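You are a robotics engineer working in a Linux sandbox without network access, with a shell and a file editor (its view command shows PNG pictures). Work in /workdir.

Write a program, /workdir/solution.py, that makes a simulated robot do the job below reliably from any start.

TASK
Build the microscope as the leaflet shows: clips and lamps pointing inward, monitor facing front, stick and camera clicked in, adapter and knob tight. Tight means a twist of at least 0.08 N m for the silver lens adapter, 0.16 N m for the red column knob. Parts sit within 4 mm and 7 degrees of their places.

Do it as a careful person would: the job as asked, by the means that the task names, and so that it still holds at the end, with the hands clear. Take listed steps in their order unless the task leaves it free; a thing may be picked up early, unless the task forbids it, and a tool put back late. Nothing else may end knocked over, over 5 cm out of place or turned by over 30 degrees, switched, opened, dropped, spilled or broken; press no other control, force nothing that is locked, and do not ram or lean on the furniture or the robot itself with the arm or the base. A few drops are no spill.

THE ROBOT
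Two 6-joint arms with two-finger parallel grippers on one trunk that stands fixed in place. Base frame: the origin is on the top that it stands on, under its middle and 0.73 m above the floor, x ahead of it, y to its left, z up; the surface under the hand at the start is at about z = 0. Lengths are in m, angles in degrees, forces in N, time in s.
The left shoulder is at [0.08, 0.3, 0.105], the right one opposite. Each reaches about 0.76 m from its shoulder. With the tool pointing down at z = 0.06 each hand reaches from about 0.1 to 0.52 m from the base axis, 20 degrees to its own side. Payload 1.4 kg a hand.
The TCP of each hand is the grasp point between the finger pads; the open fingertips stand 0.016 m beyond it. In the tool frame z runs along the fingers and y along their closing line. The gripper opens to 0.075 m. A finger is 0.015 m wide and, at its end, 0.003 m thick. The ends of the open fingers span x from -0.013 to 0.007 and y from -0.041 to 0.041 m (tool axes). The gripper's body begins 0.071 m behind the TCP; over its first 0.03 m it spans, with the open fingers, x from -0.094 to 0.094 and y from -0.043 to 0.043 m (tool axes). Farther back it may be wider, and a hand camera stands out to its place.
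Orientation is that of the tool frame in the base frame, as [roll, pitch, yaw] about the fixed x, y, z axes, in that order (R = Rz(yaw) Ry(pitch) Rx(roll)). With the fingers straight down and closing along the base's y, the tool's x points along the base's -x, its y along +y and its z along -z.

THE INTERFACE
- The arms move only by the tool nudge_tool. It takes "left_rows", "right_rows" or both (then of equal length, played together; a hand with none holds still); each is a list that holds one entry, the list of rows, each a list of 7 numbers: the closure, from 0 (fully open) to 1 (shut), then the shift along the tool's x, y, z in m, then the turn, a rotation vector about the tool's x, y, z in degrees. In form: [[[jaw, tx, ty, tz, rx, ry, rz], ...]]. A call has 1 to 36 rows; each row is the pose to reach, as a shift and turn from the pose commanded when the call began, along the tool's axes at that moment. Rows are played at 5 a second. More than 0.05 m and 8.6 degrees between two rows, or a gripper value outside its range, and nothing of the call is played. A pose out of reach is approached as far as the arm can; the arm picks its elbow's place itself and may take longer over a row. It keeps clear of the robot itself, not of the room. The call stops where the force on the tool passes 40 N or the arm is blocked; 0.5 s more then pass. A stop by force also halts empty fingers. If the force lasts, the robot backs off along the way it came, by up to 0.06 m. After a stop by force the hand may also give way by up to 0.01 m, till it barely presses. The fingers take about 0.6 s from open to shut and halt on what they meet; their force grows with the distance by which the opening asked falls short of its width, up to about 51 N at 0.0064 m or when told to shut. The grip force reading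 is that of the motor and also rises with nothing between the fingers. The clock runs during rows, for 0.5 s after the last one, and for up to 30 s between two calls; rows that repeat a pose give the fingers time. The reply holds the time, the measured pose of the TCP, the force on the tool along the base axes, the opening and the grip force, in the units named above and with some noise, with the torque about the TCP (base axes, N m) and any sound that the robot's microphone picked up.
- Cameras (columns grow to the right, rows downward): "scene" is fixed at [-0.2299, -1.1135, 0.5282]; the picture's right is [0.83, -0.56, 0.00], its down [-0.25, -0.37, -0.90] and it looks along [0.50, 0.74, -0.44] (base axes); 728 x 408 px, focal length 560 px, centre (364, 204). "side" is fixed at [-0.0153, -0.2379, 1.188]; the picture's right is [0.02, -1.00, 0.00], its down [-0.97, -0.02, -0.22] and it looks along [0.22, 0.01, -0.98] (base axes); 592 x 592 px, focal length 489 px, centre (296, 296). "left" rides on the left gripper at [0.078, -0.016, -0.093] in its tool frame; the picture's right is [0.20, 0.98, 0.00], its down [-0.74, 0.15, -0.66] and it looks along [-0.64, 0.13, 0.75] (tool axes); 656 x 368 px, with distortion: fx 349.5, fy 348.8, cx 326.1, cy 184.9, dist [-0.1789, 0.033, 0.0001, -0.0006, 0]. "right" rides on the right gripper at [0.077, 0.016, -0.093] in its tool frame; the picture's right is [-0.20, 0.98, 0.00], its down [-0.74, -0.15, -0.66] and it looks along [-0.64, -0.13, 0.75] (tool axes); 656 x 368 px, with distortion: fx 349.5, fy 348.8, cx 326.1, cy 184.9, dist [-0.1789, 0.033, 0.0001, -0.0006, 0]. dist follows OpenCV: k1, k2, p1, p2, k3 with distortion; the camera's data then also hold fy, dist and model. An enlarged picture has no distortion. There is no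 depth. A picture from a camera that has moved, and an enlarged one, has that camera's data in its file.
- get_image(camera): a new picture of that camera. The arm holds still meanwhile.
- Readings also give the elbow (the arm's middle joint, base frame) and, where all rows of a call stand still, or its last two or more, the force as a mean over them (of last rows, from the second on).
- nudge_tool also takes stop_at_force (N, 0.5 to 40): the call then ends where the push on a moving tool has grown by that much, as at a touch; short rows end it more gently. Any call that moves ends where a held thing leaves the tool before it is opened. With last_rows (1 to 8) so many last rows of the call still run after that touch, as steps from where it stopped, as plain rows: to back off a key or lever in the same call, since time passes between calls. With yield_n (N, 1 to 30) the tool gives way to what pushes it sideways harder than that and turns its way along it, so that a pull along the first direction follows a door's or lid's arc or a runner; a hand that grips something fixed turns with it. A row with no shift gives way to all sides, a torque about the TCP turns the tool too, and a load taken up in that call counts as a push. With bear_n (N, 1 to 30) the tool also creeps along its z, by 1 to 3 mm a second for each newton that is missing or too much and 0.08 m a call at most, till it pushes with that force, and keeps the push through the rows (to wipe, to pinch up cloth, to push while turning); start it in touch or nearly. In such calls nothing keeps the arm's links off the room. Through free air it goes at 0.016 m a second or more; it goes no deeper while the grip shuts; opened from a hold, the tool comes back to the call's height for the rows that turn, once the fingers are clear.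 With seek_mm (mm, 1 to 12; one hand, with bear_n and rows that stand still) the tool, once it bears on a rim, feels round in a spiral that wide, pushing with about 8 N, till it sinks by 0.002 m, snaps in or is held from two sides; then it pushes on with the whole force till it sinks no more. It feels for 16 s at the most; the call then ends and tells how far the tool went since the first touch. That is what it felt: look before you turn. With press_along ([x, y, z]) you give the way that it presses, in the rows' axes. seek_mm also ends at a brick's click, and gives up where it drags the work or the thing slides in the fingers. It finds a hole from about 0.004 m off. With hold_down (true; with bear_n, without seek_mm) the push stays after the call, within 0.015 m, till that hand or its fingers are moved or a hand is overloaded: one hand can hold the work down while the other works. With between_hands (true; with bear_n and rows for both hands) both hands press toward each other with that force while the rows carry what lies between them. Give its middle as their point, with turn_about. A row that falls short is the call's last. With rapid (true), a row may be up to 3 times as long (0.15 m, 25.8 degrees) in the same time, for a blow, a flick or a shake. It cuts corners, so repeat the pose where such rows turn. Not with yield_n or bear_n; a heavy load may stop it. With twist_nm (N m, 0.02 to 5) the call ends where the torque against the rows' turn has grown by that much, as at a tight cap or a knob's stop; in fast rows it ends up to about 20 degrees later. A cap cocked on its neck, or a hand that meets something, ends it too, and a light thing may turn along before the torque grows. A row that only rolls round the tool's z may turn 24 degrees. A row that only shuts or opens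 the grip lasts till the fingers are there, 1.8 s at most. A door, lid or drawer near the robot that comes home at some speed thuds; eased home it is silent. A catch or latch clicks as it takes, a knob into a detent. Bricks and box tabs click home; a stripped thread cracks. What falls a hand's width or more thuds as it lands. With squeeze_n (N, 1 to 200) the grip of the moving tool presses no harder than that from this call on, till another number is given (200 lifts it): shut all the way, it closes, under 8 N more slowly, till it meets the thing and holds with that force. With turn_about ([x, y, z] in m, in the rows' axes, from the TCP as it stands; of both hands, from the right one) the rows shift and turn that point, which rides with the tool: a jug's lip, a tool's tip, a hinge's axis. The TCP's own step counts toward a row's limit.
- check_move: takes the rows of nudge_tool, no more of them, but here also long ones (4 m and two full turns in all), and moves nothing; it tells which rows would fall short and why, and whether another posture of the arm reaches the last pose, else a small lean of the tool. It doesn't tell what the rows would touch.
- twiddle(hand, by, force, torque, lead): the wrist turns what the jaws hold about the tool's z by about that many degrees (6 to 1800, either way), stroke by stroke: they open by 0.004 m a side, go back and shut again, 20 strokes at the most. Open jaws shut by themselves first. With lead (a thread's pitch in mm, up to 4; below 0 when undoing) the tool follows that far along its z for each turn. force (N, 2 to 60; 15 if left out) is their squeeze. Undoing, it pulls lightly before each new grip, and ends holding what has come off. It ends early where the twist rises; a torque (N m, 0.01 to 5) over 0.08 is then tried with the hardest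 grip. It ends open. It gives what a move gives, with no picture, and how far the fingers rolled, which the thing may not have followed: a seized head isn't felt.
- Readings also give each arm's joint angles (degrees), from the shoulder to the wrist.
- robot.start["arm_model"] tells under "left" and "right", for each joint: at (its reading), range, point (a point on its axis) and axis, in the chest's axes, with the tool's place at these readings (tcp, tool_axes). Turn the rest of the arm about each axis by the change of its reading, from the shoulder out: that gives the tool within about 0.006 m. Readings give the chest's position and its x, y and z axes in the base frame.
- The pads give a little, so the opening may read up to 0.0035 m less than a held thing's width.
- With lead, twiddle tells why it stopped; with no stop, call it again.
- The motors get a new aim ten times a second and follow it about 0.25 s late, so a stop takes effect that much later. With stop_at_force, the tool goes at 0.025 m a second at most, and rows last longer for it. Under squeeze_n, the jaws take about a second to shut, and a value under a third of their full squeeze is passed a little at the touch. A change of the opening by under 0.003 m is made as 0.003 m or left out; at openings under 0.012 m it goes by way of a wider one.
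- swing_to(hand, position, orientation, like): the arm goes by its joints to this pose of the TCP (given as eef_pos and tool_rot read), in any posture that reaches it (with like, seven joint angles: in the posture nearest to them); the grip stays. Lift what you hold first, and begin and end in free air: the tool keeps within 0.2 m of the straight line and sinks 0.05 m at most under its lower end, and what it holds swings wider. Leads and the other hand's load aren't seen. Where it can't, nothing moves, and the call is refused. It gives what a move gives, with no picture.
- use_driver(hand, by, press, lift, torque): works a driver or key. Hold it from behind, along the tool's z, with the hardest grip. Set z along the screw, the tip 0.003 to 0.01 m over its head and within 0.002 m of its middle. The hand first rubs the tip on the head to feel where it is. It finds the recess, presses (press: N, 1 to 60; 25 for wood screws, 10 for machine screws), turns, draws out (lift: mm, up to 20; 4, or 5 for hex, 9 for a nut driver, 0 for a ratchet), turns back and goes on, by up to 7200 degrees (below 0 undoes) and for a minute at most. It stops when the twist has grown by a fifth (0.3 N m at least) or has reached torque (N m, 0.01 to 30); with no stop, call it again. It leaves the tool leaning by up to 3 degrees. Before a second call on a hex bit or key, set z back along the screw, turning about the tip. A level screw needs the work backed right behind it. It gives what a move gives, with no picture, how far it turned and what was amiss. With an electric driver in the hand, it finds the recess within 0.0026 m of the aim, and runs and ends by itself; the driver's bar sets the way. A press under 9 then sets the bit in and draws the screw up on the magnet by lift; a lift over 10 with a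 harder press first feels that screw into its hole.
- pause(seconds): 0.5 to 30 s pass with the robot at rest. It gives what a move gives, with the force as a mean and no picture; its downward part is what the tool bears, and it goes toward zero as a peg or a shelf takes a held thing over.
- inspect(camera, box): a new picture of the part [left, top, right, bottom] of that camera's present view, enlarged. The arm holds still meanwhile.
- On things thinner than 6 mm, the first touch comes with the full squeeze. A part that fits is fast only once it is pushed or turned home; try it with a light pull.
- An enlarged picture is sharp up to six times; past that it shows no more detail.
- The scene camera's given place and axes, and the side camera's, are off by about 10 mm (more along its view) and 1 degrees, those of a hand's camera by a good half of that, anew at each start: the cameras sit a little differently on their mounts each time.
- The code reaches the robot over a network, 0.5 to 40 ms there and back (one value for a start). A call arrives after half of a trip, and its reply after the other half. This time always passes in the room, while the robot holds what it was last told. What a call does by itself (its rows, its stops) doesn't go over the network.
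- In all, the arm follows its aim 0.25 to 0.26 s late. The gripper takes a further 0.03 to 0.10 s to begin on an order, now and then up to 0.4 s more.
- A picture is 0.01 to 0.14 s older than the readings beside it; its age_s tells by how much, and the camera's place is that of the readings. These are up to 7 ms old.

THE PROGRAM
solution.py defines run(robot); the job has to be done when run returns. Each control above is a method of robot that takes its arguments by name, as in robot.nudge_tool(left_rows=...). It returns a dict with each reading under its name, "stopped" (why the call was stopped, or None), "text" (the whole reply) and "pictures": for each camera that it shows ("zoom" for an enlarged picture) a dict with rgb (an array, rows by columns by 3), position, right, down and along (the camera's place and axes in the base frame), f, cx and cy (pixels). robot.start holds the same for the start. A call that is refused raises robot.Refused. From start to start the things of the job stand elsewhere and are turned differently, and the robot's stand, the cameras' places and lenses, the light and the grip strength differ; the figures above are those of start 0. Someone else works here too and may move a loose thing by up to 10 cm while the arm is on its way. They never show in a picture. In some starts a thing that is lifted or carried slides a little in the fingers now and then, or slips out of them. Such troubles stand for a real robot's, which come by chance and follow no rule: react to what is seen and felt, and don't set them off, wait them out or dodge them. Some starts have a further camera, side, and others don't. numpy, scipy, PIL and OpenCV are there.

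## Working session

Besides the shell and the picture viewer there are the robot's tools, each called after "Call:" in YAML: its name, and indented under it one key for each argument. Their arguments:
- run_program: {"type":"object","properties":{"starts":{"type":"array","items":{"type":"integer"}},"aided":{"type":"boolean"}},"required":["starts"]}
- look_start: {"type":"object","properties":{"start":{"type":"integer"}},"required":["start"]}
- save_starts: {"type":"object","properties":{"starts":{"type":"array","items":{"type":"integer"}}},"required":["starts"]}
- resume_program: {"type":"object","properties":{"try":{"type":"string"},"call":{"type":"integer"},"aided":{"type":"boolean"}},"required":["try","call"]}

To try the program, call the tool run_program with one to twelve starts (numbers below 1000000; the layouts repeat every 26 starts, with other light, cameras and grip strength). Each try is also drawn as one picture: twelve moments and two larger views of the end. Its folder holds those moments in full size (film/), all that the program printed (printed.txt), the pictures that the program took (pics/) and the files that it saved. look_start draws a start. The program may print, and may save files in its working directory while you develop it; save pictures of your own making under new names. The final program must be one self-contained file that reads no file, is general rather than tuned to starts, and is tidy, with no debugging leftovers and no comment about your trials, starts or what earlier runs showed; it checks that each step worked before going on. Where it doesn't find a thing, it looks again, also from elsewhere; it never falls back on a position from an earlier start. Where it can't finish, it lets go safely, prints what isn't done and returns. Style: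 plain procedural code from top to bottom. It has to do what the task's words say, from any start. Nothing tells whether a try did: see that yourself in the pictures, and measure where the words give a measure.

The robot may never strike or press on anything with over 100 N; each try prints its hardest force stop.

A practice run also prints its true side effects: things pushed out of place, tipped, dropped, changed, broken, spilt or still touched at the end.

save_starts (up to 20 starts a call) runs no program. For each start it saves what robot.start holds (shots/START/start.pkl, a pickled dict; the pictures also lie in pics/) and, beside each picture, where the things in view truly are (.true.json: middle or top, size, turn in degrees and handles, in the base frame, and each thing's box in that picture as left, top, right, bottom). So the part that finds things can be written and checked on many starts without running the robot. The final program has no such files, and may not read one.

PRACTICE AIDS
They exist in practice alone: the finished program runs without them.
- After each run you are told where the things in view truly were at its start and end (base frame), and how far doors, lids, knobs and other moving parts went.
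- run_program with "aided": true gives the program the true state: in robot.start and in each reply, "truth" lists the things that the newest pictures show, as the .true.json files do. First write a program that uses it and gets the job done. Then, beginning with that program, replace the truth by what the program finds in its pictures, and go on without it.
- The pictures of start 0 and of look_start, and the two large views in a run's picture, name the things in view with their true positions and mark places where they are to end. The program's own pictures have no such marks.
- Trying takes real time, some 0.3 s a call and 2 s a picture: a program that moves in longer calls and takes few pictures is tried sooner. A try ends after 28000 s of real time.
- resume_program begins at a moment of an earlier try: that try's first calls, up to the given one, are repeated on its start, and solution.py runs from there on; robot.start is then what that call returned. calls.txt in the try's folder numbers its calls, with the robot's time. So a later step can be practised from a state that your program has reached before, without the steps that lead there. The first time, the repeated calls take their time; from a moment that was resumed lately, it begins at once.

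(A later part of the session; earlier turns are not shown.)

```bash
cd /workdir; sed -n 1,560p solution.py
```

```text
"""Builds the microscope kit as its leaflet shows.

Edge models of the parts are fitted to the hand cameras' pictures. Views of the base calibrate both
arms. Each part then gets a grasp that suits both its place on the table and its seat, is lined up
over the seat by sight, and is put home by feel.

Poses are 4 x 4 matrices in the robot's base frame (metres); the kit's own measures are in mm.
"""
import re
from functools import lru_cache
from itertools import islice, permutations, product
from types import SimpleNamespace

import cv2
import numpy as np
from scipy.optimize import least_squares
from scipy.spatial import ConvexHull
from scipy.spatial.distance import cdist
from scipy.spatial.transform import Rotation

MM = 0.001
DEG = np.pi / 180
UP = np.array([0.0, 0.0, 1.0])


class Record(SimpleNamespace):
    """A bundle of values that can serve as a key."""
    __hash__, __eq__ = object.__hash__, object.__eq__


class Trouble(Exception):
    """A step did not work."""


# ---------------------------------------------------------------------------------------------------
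# Poses
# ---------------------------------------------------------------------------------------------------

def pose(shift=(0, 0, 0), turn=(0, 0, 0)):
    """Pose(s) from a shift and a rotation vector."""
    shift, turn = np.broadcast_arrays(np.asarray(shift, float), np.asarray(turn, float))
    T = np.zeros(shift.shape[:-1] + (4, 4))
    T[..., :3, :3] = Rotation.from_rotvec(turn.reshape(-1, 3).copy()).as_matrix().reshape(T[..., :3, :3].shape)
    T[..., :3, 3] = shift
    T[..., 3, 3] = 1
    return T


def at(x=0, y=0, z=0, yaw=0):
    """Upright pose from mm and degrees."""
    return pose(MM * np.array([x, y, z]), yaw * DEG * UP)


YAWS = np.array([at(yaw=yaw) for yaw in range(0, 360, 15)])


def yaw_of(T):
    return np.arctan2(T[..., 1, 0], T[..., 0, 0]) / DEG


def from_vector(x):
    return pose(x[..., :3], x[..., 3:])


def to_vector(T):
    turn = Rotation.from_matrix(T[..., :3, :3].reshape(-1, 3, 3)).as_rotvec()
    return np.concatenate([T[..., :3, 3], turn.reshape(T[..., :3, 3].shape)], -1)


def inv(T):
    return np.linalg.inv(T)


def apply(T, points):
    return np.asarray(points) @ np.swapaxes(T[..., :3, :3], -1, -2) + T[..., None, :3, 3]


def raised(T, height):
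    return pose(np.multiply.outer(height, UP)) @ T


def backed(T, distance):
    return T @ pose(np.multiply.outer(distance, -UP))


def upright(T):
    """The pose on the table under T, with T's yaw."""
    return pose(T[:3, 3] * (1, 1, 0), yaw_of(T) * DEG * UP)


def level_frame(T):
    """The base's axes at a pose's origin, given in that pose's frame."""
    return inv(T) @ pose(T[:3, 3])


def spread(shift, turn, frame=np.eye(4)):
    """Covariance of a pose from deviations (mm, degrees) along and about the axes of a frame given in it."""
    R, p = frame[:3, :3], frame[:3, 3]
    A = np.block([[R, np.cross(p, R.T).T], [np.zeros((3, 3)), R]])
    return A @ np.diag(np.r_[np.ones(3) * shift * MM, np.ones(3) * turn * DEG] ** 2) @ A.T


# ---------------------------------------------------------------------------------------------------
# Shapes: convex solids with the edges that show in a picture (t: top, b: bottom, s: sides)
# ---------------------------------------------------------------------------------------------------

def solid(corners, lines=(), rings=(), flanks=(), colour=None, bounds=None):
    return Record(corners=corners, lines=list(lines), rings=list(rings), flanks=list(flanks),
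                  colour=colour, bounds=bounds, holes=[])


def block(x0, x1, y0, y1, z0, z1, colour=None, edges="tbs", frame=np.eye(4)):
    outline = ((x0, y0), (x1, y0), (x1, y1), (x0, y1))
    c = apply(frame, MM * np.array([(x, y, z) for z in (z0, z1) for x, y in outline]))
    pairs = {"b": [(i, (i + 1) % 4) for i in range(4)], "t": [(4 + i, 4 + (i + 1) % 4) for i in range(4)],
             "s": [(i, i + 4) for i in range(4)]}
    middle = frame @ at((x0 + x1) / 2, (y0 + y1) / 2, (z0 + z1) / 2)
    half = MM * np.abs([x1 - x0, y1 - y0, z1 - z0]) / 2
    return solid(c, [(c[i], c[j]) for e in edges for i, j in pairs[e]], colour=colour, bounds=(inv(middle), half))


def drum(radius, z0, z1, colour=None, edges="tbs", frame=np.eye(4), top=None):
    ends = MM * np.array([(radius, z0), (top or radius, z1)])
    angles = np.arange(16) * np.pi / 8
    c = apply(frame, [(r * np.cos(a), r * np.sin(a), z) for r, z in ends for a in angles])
    rings = [(frame @ pose(z * UP), r) for e, (r, z) in zip("bt", ends) if e in edges]
    half = np.array([ends[:, 0].max(), MM * abs(z1 - z0) / 2])
    return solid(c, (), rings, [(frame, ends)] if "s" in edges else [], colour, (inv(frame @ at(z=(z0 + z1) / 2)), half))


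def rounded(x, y, height, radius, colour):
    """A block with rounded edges, which show only in its outline."""
    body = block(-x, x, -y, y, 0, height, colour)
    core = block(radius - x, x - radius, radius - y, y - radius, radius, height - radius)
    ways = np.array([way for way in product((0, 1), repeat=3) if any(way)])
    ways = MM * radius * ways / np.linalg.norm(ways, axis=1, keepdims=True)
    body.corners = np.vstack([c + ways * np.sign(c - core.corners.mean(0)) for c in core.corners])
    body.lines = []
    for a, b in core.lines:
        frame = pose(a, Rotation.align_vectors([b - a], [UP])[0].as_rotvec())
        body.flanks += drum(radius, 0, np.linalg.norm(b - a) / MM, edges="s", frame=frame).flanks
    return body


def cut(body, *holes):
    body.holes = list(holes)
    return body


def faces(corners):
    planes = ConvexHull(corners).equations
    return planes[np.unique(planes.round(5), axis=0, return_index=True)[1]]


def shape(*solids, lines=(), step=1.5 * MM):
    """Joins solids, and samples their edges and their coloured insides."""
    every = [b for s in solids for b in [s] + s.holes]
    points, ways = [np.zeros((0, 3))], [np.zeros((0, 3))]
    for a, b in [line for s in every for line in s.lines] + [MM * np.array(line) for line in lines]:
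        n = int(np.clip(np.linalg.norm(b - a) / step, 3, 50))
        points.append(np.linspace(a, b, n + 2)[1:-1])
        ways.append(np.tile((b - a) / np.linalg.norm(b - a), (n, 1)))
    for frame, radius in [ring for s in every for ring in s.rings]:
        a = np.linspace(0, 2 * np.pi, max(20, int(2 * np.pi * radius / step)), endpoint=False)
        points.append(apply(frame, radius * np.c_[np.cos(a), np.sin(a), 0 * a]))
        ways.append(np.c_[-np.sin(a), np.cos(a), 0 * a] @ frame[:3, :3].T)
    for s in every:
        s.planes = faces(s.corners)
    corners = np.vstack([s.corners for s in solids])
    coloured, inside, colours = [s for s in solids if s.colour], [np.zeros((0, 3))], []
    areas = np.array([ConvexHull(s.corners).area for s in coloured])
    for s, area in zip(coloured, areas):
        cloud = np.random.default_rng(0).uniform(s.corners.min(0), s.corners.max(0), (600, 3))
        within = [(cloud @ b.planes[:, :3].T + b.planes[:, 3]).max(1) < 0 for b in [s] + s.holes]
        inside.append(cloud[within[0] & ~np.any(within[1:], 0)][:int(60 * area / areas.sum())])
        colours += [s.colour] * len(inside[-1])
    return Record(solids=solids, points=np.vstack(points), ways=np.vstack(ways), corners=corners, step=step,
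                  flanks=[f for s in solids for f in s.flanks], inside=np.vstack(inside), colours=np.array(colours),
                  visible=bool(colours))


def distances(points, solids):
    """Signed distance of points from solids whose holes count as filled."""
    nearest = np.full(len(points), np.inf)
    for s in solids:
        frame, half = s.bounds
        p = np.abs(apply(frame, points))
        q = (p if len(half) == 3 else np.c_[np.hypot(p[:, 0], p[:, 1]), p[:, 2]]) - half
        nearest = np.minimum(nearest, np.linalg.norm(np.maximum(q, 0), axis=1) + np.minimum(q.max(1), 0))
    return nearest


# ---------------------------------------------------------------------------------------------------
# The kit. The base's frame lies under its middle, with x toward the column and y to the left.
# ---------------------------------------------------------------------------------------------------

DECK = 20.0                                                       # top of the base
COLUMN_X, COLUMN_TOP, STUD_TOP = 68.6, 188.0, 201.0
STAGE_X, PIN_Y, PIN_TOP, SOCKET_Y = -25.0, 45.0, 40.0, 80.0
SLOT_X, SLOT_Y = 52.0, 62.0
ACROSS = pose(turn=(-90 * DEG, 0, 0))                             # lays a drum along y
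LAMP_HEAD = pose((22 * MM, 0, 68 * MM), (0, 2.24, 0))


def collar(half, height, colour):
    return cut(block(-half, half, -half, half, 0, height, colour), block(-11.4, 11.4, -11.4, 11.4, 0, height, edges="t"))


SHAPES = {
    "base": shape(
        cut(block(-94.8, 94.8, -100, 100, 4, DECK, "pale"),
            *[block(-6.2, 6.2, -6.2, 6.2, 8, DECK, edges="t", frame=at(STAGE_X, y)) for y in (SOCKET_Y, -SOCKET_Y)],
            block(-6.4, 6.4, -2.5, 2.5, 10, DECK, edges="t", frame=at(SLOT_X, SLOT_Y))),
        block(-10.9, 10.9, -10.9, 10.9, DECK, COLUMN_TOP, edges="ts", frame=at(COLUMN_X)),
        drum(3.8, COLUMN_TOP, STUD_TOP, edges="ts", frame=at(COLUMN_X)),
        *[drum(2.4, DECK, PIN_TOP, edges="ts", frame=at(STAGE_X, y)) for y in (PIN_Y, -PIN_Y)]),
    "plate": shape(cut(block(-55, 55, -27.9, 27.9, 0, 10, "blue"),
                       *[drum(2.9, 0, 10, edges="t", frame=at(x)) for x in (PIN_Y, -PIN_Y)])),
    "clip": shape(cut(drum(7.5, 0, 14, "dark"), drum(2.85, 0, 14, edges="t")), block(6, 30, -4, 4, 0, 1.2, "any", "t"),
                  step=1 * MM),
    "holder": shape(block(-21, 21, -85.4, 85.4, 0, 18, "wood")),
    "stick": shape(rounded(9, 4.5, 36, 2, "red"), block(-5.7, 5.7, -2.2, 2.2, -10, 0, edges="bs"), step=1 * MM),
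    "lamp": shape(rounded(11, 11, 24, 1.9, "dark"), block(-5.8, 5.8, -5.8, 5.8, -12, 0, edges="bs"),
                  drum(3.1, 24, 64, edges="s"), block(-3, 18, -3, 3, 66, 78, edges=""),
                  drum(8.5, -1.5, 7, "dark", "ts", LAMP_HEAD), drum(4, -7, -1.5, edges="", frame=LAMP_HEAD, top=8.5)),
    "long sleeve": shape(collar(15, 78, "dark")),
    "short sleeve": shape(collar(15, 46, "dark")),
    "focus arm": shape(
        collar(18.8, 28, "pale"), block(-73, -18.8, -12.9, 12.9, 0.5, 27.5, "pale", ""),
        cut(drum(25, 0, 28, "pale", frame=at(-93)), drum(18.3, 0, 28, edges="t", frame=at(-93))),
        *[drum(11.8, 12.9 * side, 24 * side, "dark", "ts", at(-42.7, 0, 14) @ ACROSS) for side in (1, -1)],
        lines=[[(-71, y, z), (-18.8, y, z)] for y in (12.9, -12.9) for z in (0.5, 27.5)]),
    "lens": shape(drum(18, 0, 56.5, "dark", "bs"), drum(18, 9.5, 12.5, edges="tb"), drum(23, 56.5, 62.5),
                  drum(20, 62.5, 84, "dark", "bs"), drum(20, 84, 85.6, edges="t", top=19),
                  drum(12.1, 86, 91.7, "grey", top=12)),
    "adapter": shape(drum(17.8, 0, 15.25, "grey"), drum(11.5, 15.25, 22.5, "pale", "s"),
                     drum(11.5, 22.5, 24, edges="t", top=10)),
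    "camera": shape(drum(21, 0, 36, "dark"), drum(21, 36, 39, edges="s"), drum(21, 39, 41, edges="t", top=19)),
    "bracket": shape(
        collar(18, 16, "grey"), block(18, 39.3, -10.4, 10.4, 0, 12.25, "grey", ""),
        cut(block(39.3, 147, -11.9, 11.9, 0, 21.7, "grey"), block(42.4, 144, -7.45, 7.45, 5, 21.7, edges="t")),
        lines=[[(18, y, z), (39.3, y, z)] for y in (10.4, -10.4) for z in (0, 12.25)]),
    "knob": shape(drum(13, 0, 4.4, edges="b"), drum(15.7, 4.4, 14.3, "red"), drum(15.7, 14.3, 18, "red", "t", top=13.9),
                  step=1 * MM),
    "stand": shape(block(-21.8, 21.8, -56, 56, 0, 18, "wood")),
    "monitor": shape(rounded(7, 50, 80, 2, "any"), lines=[[(-7.2, -46, z), (-7.2, 46, z)] for z in (21.2, 77.2)]
                     + [[(-7.2, y, 21.2), (-7.2, y, 77.2)] for y in (46, -46)]),
    # The leaflet, the wall and the neighbouring kits, in the base's frame.
    "surroundings": shape(block(0, 150, -60, 420, 0, 310, edges="", frame=pose((0.175, 0, 0), (0, 33 * DEG, 0))),
                          block(400, 600, -900, 900, 0, 900, edges=""), block(-120, 400, 420, 1100, 0, 110, edges=""),
                          block(175, 400, 420, 1100, 0, 260, edges=""), block(-250, 400, -1100, -600, 0, 100, edges=""),
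                          block(175, 400, -1100, -600, 0, 260, edges="")),
    # Room to keep out of while the loose parts, or even the base, have not been found.
    "loose parts": shape(block(-250, 400, -650, 550, 0, 100, edges="")),
    "anything": shape(block(120, 900, -900, 900, 0, 220, edges=""), block(540, 900, -900, 900, 0, 300, edges=""),
                      block(640, 900, -900, 900, 0, 900, edges="")),
    "table": shape(block(-900, 900, -1200, 1200, -100, 0, edges="")),
    # The robot's own mast, and an arm's foot below its shoulder.
    "mast": shape(drum(55, 0, 70, edges=""), block(-200, 30, -35, 35, 0, 900, edges="")),
    "foot": shape(drum(52, -105, 35, edges=""), block(-38, 38, -102, 102, -105, -97, edges="")),
}


# What stands in the wooden holders, and where.
CONTENTS = {"holder": {"stick": at(0, -60, 18), "first lamp": at(0, 0, 18), "second lamp": at(0, 60, 18)},
            "stand": {"monitor": at(z=5)}}
# The parts that stand on a peg, and the steps by which they can be turned in the holder.
PEGS = {"stick": 180, "lamp": 90}
# The things that lie loose on the table, the plainest first.
LOOSE = ["holder", "stand", "plate", "knob", "focus arm", "bracket", "camera", "lens", "long sleeve", "short sleeve",
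         "adapter", "first clip", "second clip"]


def part(turn, *pinches, reversible=False, edgewise=()):
    """The turn after which a part looks the same (0 if round), its pinches (cost, width, points, closing directions),
    whether it may go either way up, and the pinches that close along its height."""
    return Record(turn=turn, pinches=pinches, reversible=reversible, edgewise=edgewise)


PARTS = {
    "holder": part(180),
    "stand": part(180),
    "plate": part(180, (0, 55.8, [(0, 0, 5)], [90]), reversible=True,
                  edgewise=[(0.1, 10, [(0, 20, 5), (30, 20, 5), (-30, 20, 5), (48, 15, 5), (-48, 15, 5)], [90, 270])]),
    "clip": part(360, (0, 15, [(0, 0, 13)], [90, 270]), (0.05, 15, [(0, 0, 13)], [30, 60, 120, 150, 210, 240, 300, 330])),
    "stick": part(180, (0, 8.8, [(0, 0, 20)], [90]), (0.1, 17.8, [(0, 0, 20)], [0])),
    "lamp": part(360, (0, 21.6, [(0, 0, 14)], [90, 270]), (0.05, 21.6, [(0, 0, 14)], [0, 180]),
                 (0.8, 6.2, [(0, 0, 45)], [90, 270])),
    "long sleeve": part(90, (0, 30, [(0, 0, 56)], [90]), (0.05, 30, [(0, 0, 68), (7, 0, 68), (0, 0, 73)], [90]),
                        reversible=True),
    "short sleeve": part(90, (0, 30, [(0, 0, 24)], [90]), (0.05, 30, [(0, 0, 37), (7, 0, 37), (-7, 0, 37)], [90]),
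                         reversible=True),
    "focus arm": part(360, (0, 37.6, [(-4, 0, 15)], [90, 270]), (0.1, 37.6, [(-10, 0, 19)], [90, 270]),
                      (0.3, 48, [(-42.7, 0, 14)], [90, 270])),
    "lens": part(0, (0, 40, [(0, 0, 78)], [0])),
    "adapter": part(0, (0, 35.6, [(0, 0, 13)], [0])),
    "camera": part(0, (0, 42, [(0, 0, 18), (0, 0, 30)], [0])),
    "bracket": part(360, (0, 36, [(4, 0, 8)], [90, 270]), (0.05, 36, [(-8, 0, 8)], [90, 270]),
                    (0.25, 23.8, [(50, 0, 12)], [90, 270]), (0.4, 23.8, [(75, 0, 12), (100, 0, 12)], [90, 270])),
    "knob": part(0, (0, 31.4, [(0, 0, 12.5)], [0])),
    "monitor": part(360, (0, 14, [(0, 0, 66)], [0, 180]),
                    (0.1, 14, [(0, y, z) for y in (42, -42) for z in (30, 50, 72)], [0, 180]),
                    (0.3, 14, [(0, 47, 55), (0, 47, 70)], [0])),
}


def kind_of(name):
    return re.sub("^(first|second|left|right) ", "", name)


def shape_of(name):
    return SHAPES[kind_of(name)]


def symmetries(name):
    return YAWS[::PARTS[kind_of(name)].turn // 15 or 1]


def step(kind, parent, seat, depth, free=3.5, push=6, sag=0, leans=(0,), clicks=False, thread=None):
    """A part, the thing that takes it, its seat on that thing, how far it comes down into the seat, the least that it
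    drops in freely (mm), the push that it needs, how it tips when let go and how it may lean going in (degrees).
    A thread is given by its turn in degrees and the twist to reach, with a margin."""
    seats = np.vstack([seat @ symmetries(kind) @ pose(turn=(0, lean * DEG, 0)) for lean in leans])
    return Record(kind=kind, parent=parent, seat=seat, seats=seats, depth=depth * MM, free=free * MM, push=push,
                  clicks=clicks, thread=thread, stroke=45 if thread else 0, sag=pose(turn=(0, sag * DEG, 0)))


CREEP = 2.5                                                       # degrees that loose clips are set back against jolts
LEAFLET = [
    step("plate", "base", at(STAGE_X, 0, DECK, 90), 20),
    step("clip", "base", at(STAGE_X, PIN_Y, 30, -90 + CREEP), 10),
    step("clip", "base", at(STAGE_X, -PIN_Y, 30, 90 - CREEP), 10),
    step("stick", "base", at(SLOT_X, SLOT_Y, DECK), 10, free=1.8, push=15, clicks=True),
    step("lamp", "base", at(STAGE_X, SOCKET_Y, DECK, -90), 12),
    step("lamp", "base", at(STAGE_X, -SOCKET_Y, DECK, 90), 12),
    step("long sleeve", "base", at(COLUMN_X, 0, DECK), 168),
    step("focus arm", "base", at(COLUMN_X, 0, 98.4), 90, sag=-1.8),
    step("lens", "focus arm", at(-93, 0, -29), 56.5),
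    step("adapter", "lens", at(0, 0, 86), 6, push=17, thread=(1050, 0.12)),
    step("camera", "adapter", at(0, 0, 15.25), 7.5, free=2.8, push=22, clicks=True),
    step("short sleeve", "base", at(COLUMN_X, 0, 126.6), 61.5),
    step("bracket", "base", at(COLUMN_X, 0, 172.8, -90), 15.2, sag=2.5),
    step("knob", "base", at(COLUMN_X, 0, 189), 12, push=4, thread=(2100, 0.27)),
    step("monitor", "bracket", at(93.2, 0, 5, 90), 17, leans=(0, 3, -3, 5, -5)),
]
# The steps after which the clips are checked, with the degrees by which they are to be set back and may be off.
CLIP_CHECKS = {LEAFLET[2]: (CREEP, 3), LEAFLET[-1]: (0, 5.5)}


# ---------------------------------------------------------------------------------------------------
# The arms: kinematics, the gap between read and true joints, and the room that they take up
# ---------------------------------------------------------------------------------------------------

SHOULDERS = {"left": np.array([0.06, 0.3, 0.105]), "right": np.array([0.06, -0.3, 0.105])}
AXES = np.array([(0, 0, 1), (0, 1, 0), (0, 1, 0), (0, 1, 0), (-1, 0, 0), (0, 0, -1)], float)
LINKS = np.array([(0, 0, 0), (0.02, 0, 0), (0, 0, 0.264), (0.245, 0, 0.06), (0, 0, -0.074), (0, 0, 0)])
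FINGERS_DOWN = pose(turn=(0, np.pi, 0))
FLANGE = pose((-0.044, 0, -0.1662)) @ FINGERS_DOWN
LOWEST = DEG * np.array([-146, -86, -63, -176, -87, -117])
HIGHEST = DEG * np.array([146, 116, 83, -3, 87, 117])
MASSES = np.array([0, 1.4, 1.0, 0.45, 0.4, 0.75])
MASS_CENTRES = np.array([(0, 0, 0), (0, 0, 0.13), (0.12, 0, 0.05), (0, 0, -0.05), (0, 0, -0.01), (0, 0, -0.08)])
GIVE = DEG * np.array([0, 0.12, 0.05, 0.4, 0.5, 0.3])             # usual bend of each joint per N m
DEAD_BAND = DEG * np.array([0.17, 0.4, 0.38, 0.4, 0.3, 0.35])     # how far a lightly loaded joint trails its aim
STIFFNESS = np.array([80, 80, 80, 10, 10, 10.0])                   # N m per radian
HOME = DEG * np.array([0, 25, -15, -10, 0, 0])                    # where the readings of the TCP are best
PARKED = {"left": DEG * np.array([70, -22, 8, -48, 0, 0]), "right": DEG * np.array([-70, -22, 8, -48, 0, 0])}
FULL_OPENING = 75.0


def frames(arm, joints):
    """The frames of the six links and of the tool."""
    T, out = arm.foot, []
    for i in range(6):
        T = T @ pose(LINKS[i], np.multiply.outer(joints[..., i], AXES[i]))
        out.append(T)
    return np.stack(out + [T @ FLANGE], -3)


def tool_pose(arm, joints):
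    return frames(arm, joints)[..., 6, :, :]


def joints_for(arm, T):
    """The joints that give tool pose(s) T; NaN where they are out of reach."""
    x, y, z, tcp = np.moveaxis((inv(arm.foot) @ T)[..., :3, :], -1, 0)
    wrist = tcp - 0.1662 * z - 0.044 * x
    waist = np.arctan2(wrist[..., 1], wrist[..., 0])
    c, s = np.cos(waist), np.sin(waist)
    swing = -np.arcsin(np.clip(z[..., 1] * c - z[..., 0] * s, -1, 1))
    pitch = np.arctan2(-z[..., 0] * c - z[..., 1] * s, -z[..., 2])
    ahead = np.stack([np.cos(pitch) * c, np.cos(pitch) * s, -np.sin(pitch)], -1)
    roll = np.arctan2((y * ahead).sum(-1), -(x * ahead).sum(-1))
    out = np.hypot(wrist[..., 0], wrist[..., 1]) - 0.02 + 0.074 * np.sin(pitch)
    up = wrist[..., 2] + 0.074 * np.cos(pitch)
    upper, fore, span = 0.264, np.hypot(0.245, 0.06), np.hypot(out, up)
    with np.errstate(invalid="ignore"):
        shoulder = np.arctan2(out, up) - np.arccos((upper ** 2 + span ** 2 - fore ** 2) / (2 * upper * span))
        elbow = np.arccos((span ** 2 - upper ** 2 - fore ** 2) / (2 * upper * fore)) - np.arctan2(0.245, 0.06)
    return np.stack([waist, shoulder, elbow, pitch - shoulder - elbow, swing, roll], -1)


def gravity_torques(arm, joints):
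    F = frames(arm, joints)[..., :6, :, :]
    centres = (F[..., :3, :3] @ MASS_CENTRES[..., None])[..., 0] + F[..., :3, 3]
    moments = np.flip(np.cumsum(np.flip(centres * MASSES[:, None], -2), -2), -2)
    levers = moments - np.cumsum(MASSES[::-1])[::-1, None] * F[..., :3, 3]
    return (np.cross(levers, -9.81 * UP) * (F[..., :3, :3] @ AXES[..., None])[..., 0]).sum(-1)


def jacobian(arm, joints, point):
    """For each joint, how fast a point on the tool moves and turns with it."""
    F = frames(arm, joints)[..., :6, :, :]
    axes = (F[..., :3, :3] @ AXES[..., None])[..., 0]
    return np.concatenate([np.cross(axes, point - F[..., :3, 3]), axes], -1)


def lean_for(arm, joints, point, force):
    """How far the aim has to lie beyond the joints to push with a force at a point."""
    return (jacobian(arm, joints, point)[..., :3] @ np.asarray(force)[..., None])[..., 0] / STIFFNESS


def present_lean(arm, reply):
    """How far the aim lies beyond the joints, going by the force and torque that the motors tell."""
    wrench = np.r_[reply[arm.hand + "_contact_force"], reply[arm.hand + "_wrist_torque"]]
    return -jacobian(arm, arm.joints, tool_pose(arm, arm.joints)[:3, 3]) @ wrench / STIFFNESS


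def true_joints(arm, read):
    return read + arm.offsets + arm.give * gravity_torques(arm, read)


def read_joints(arm, true):
    return true - arm.offsets - arm.give * gravity_torques(arm, true - arm.offsets)


def joint_room(arm, joints):
    """Angle left to the nearest joint limit; negative out of reach."""
    read = joints - arm.offsets
    return np.nan_to_num(np.minimum(read - LOWEST, HIGHEST - read), nan=-1).min(-1)


def swing_is_safe(joints):
    """Whether the wrist is well ahead of the waist's axis, where a tool pose names one posture only."""
    upper, fore, hand = np.moveaxis(np.cumsum(joints[..., 1:4], -1), -1, 0)
    return 0.02 + 0.264 * np.sin(upper) + 0.245 * np.cos(fore) + 0.06 * np.sin(fore) - 0.074 * np.sin(hand) > 0.07


@lru_cache(8)
def finger_shape(opening):
    """Both fingers and the rail as the hand's camera sees them, in the tool frame."""
    sections = [(15.6, 5.65, -7.3, 0, 2.87), (-11.5, 5.9, -29.6, 0.77, 7.55), (-47.5, 6, -62.2, 3.05, 22.4),
                (-70, 6, -96, 3.05, 24)]
    solids = [block(-94, 7, -43, 43, -90, -68, edges="")]
    for side in (1, -1):
        rims = [MM * np.array([(x, side * (opening / 2 + y), z) for x, y in
                               ((front, inner), (front, outer), (back, outer), (back, inner))])
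                for z, front, back, inner, outer in sections]
        for a, b, edges in zip(rims, rims[1:], ([(1, 5), (3, 7), (0, 1), (0, 3)], [(1, 5), (3, 7)], [])):
            c = np.vstack([a, b])
            solids.append(solid(c, [(c[i], c[j]) for i, j in edges]))
    return shape(*solids, step=1 * MM)


@lru_cache(64)
def arm_balls(hand, opening):
    """Balls (link, x, y, z, radius) that wrap an arm, all but the last 5 mm of its fingers."""
    balls = [(1, 0, 0, z, 44) for z in (130, 175, 220, 264)] + [(2, x, 0, 60, 40) for x in range(35, 246, 35)]
    balls += [(3, 0, 0, 0, 46), (3, 62, 0, -20, 38), (3, 66, 0, -74, 50), (4, 0, 0, 8, 40)]
    balls += [(6, -44, 0, z, 36) for z in (-100, -120, -140, -160)] + [(6, -82, 0, -100, 24)]
    balls += [(6, x, y, -80, 16) for x in (-86, -65, -44, -23, -3) for y in (-32, -11, 11, 32)]
    side = 1 if hand == "right" else -1
    balls += [(6, -15 + 96 * t, side * 17 * t, -120 + 20 * t, 12) for t in np.linspace(0.15, 0.85, 6)]
    balls += [(6, 84, side * 18, -104, 20)]
    for z, back, inner, outer in ((9.5, -12, 0, 4), (2, -19, 0.3, 5.2), (-6, -25, 0.6, 6.6), (-15, -33, 1, 9),
                                  (-25, -42, 1.6, 13), (-36, -53, 2.3, 18), (-48, -72, 3, 22.5), (-61, -96, 3, 24)):
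        r = (outer - inner) / 2
        for x in np.linspace(6 - r, back + r, 2 + int((6 - back) / (8 + r))):
            balls += [(6, x, way * (opening / 2 + inner + r), z, r) for way in (1, -1)]
    return np.array(balls) * [1, MM, MM, MM, MM]


def placed_balls(arm, joints, opening, load=None):
    """Centres and radii of the balls round an arm, and round its load, at each row of joints."""
    balls = arm_balls(arm.hand, opening)
    if load:
        S = shape_of(load.name)
        skin = apply(load.pose, np.vstack([S.corners[::2], S.points[::8], S.inside[::3]]))
        balls = np.vstack([balls, np.c_[np.full(len(skin), 6), skin, np.zeros(len(skin))]])
    F = frames(arm, joints)
    centres = [apply(F[..., link, :, :], balls[balls[:, 0] == link, 1:4]) for link in range(7)]
    return np.concatenate(centres, -2), balls[:, 4]


def other_arm(arm):
    return arm.job.arms["left" if arm.hand == "right" else "right"]


def own_clearance(arm, joints, opening):
    """How far the hand is from the distance that the robot keeps to its feet and to its upper arm."""
    guards = MM * np.array([(86, 20 if arm.hand == "right" else -20, -105, 82), (-60, 30, -80, 89), (-60, -30, -80, 89)] + [
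        (x, side * (opening / 2 + y), z, keep) for side in (1, -1)
        for x, y, z, keep in ((3, 2, 7, 71), (-29, 11, -23, 93), (-6, 27, -49, 90))])
    F = frames(arm.stated, read_joints(arm, joints))
    centres, keep = apply(F[..., 6, :, :], guards[:, :3]), guards[:, 3]
    rods = [(apply(inv(F[..., 1, :, :]), centres), 0, (0, 0, 0.264), keep - 0.022)]
    for shoulder in SHOULDERS.values():
        rods += [(centres - shoulder, (0, 0, -0.085), 0, keep),
                 (centres[..., :1, :] - shoulder, (0, -0.064, -0.1), (0, 0.064, -0.1), 0.084)]
    return np.min([(np.linalg.norm(p - np.clip(p, low, high), axis=-1) - least).min(-1) for p, low, high, least in rods], 0)


def clearance(arm, joints, opening, places, load=None, enough=0.02, beside=None):
    """Free distance round the arm at each row of joints, up to enough. The other arm is at beside, or else parked."""
    if joints.size > 2400:
        return np.concatenate([clearance(arm, half, opening, places, load, enough, beside) for half in np.array_split(joints, 2)])
    centres, radii = placed_balls(arm, joints.reshape(-1, 6), opening, load)
    free = np.full(len(centres), enough)
    low, high = (centres - radii[:, None]).min(1) - enough, (centres + radii[:, None]).max(1) + enough

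    def keep_off(box, distance):
        rows = np.flatnonzero(((high > box[0]) & (low < box[1])).all(1))
        inside = (np.abs(centres[rows] - box.mean(0)) < np.ptp(box, axis=0) / 2 + radii[:, None] + enough).all(2)
        row, ball = np.nonzero(inside)
        if len(row):
            np.minimum.at(free, rows[row], distance(centres[rows[row], ball]) - radii[ball])

    for name, T in places.items():
        S = shape_of(name)
        for solids in [S.solids] if S.visible else [[s] for s in S.solids]:
            corners = apply(T, np.vstack([s.corners for s in solids]))
            keep_off(np.array([corners.min(0), corners.max(0)]), lambda p: distances(apply(inv(T), p), solids))
    other = other_arm(arm)
    theirs, sizes = placed_balls(other, PARKED[other.hand] if beside is None else beside, other.opening)
    sizes = sizes + 0.03 * (arm_balls(other.hand, other.opening)[:, 0] < 3)
    keep_off(np.array([theirs.min(0) - 0.08, theirs.max(0) + 0.08]), lambda p: (cdist(p, theirs) - sizes).min(1))
    return np.minimum(free.reshape(joints.shape[:-1]), own_clearance(arm, joints, opening))


# ---------------------------------------------------------------------------------------------------
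# Moving
# ---------------------------------------------------------------------------------------------------

CRUISING_HEIGHT = 0.11                                            # over the tallest loose part


def read_pose(reply, hand):
    turn = Rotation.from_euler("xyz", reply[hand + "_tool_rot"], degrees=True)
    return pose(reply[hand + "_eef_pos"], turn.as_rotvec())


def take_readings(job, reply):
    for arm in job.arms.values():
        arm.read = joints_for(arm.stated, read_pose(reply, arm.hand))
        arm.joints = true_joints(arm, arm.read)
        arm.opening = reply[arm.hand + "_opening"] / MM


def tool(arm):
    return tool_pose(arm, arm.joints)
```

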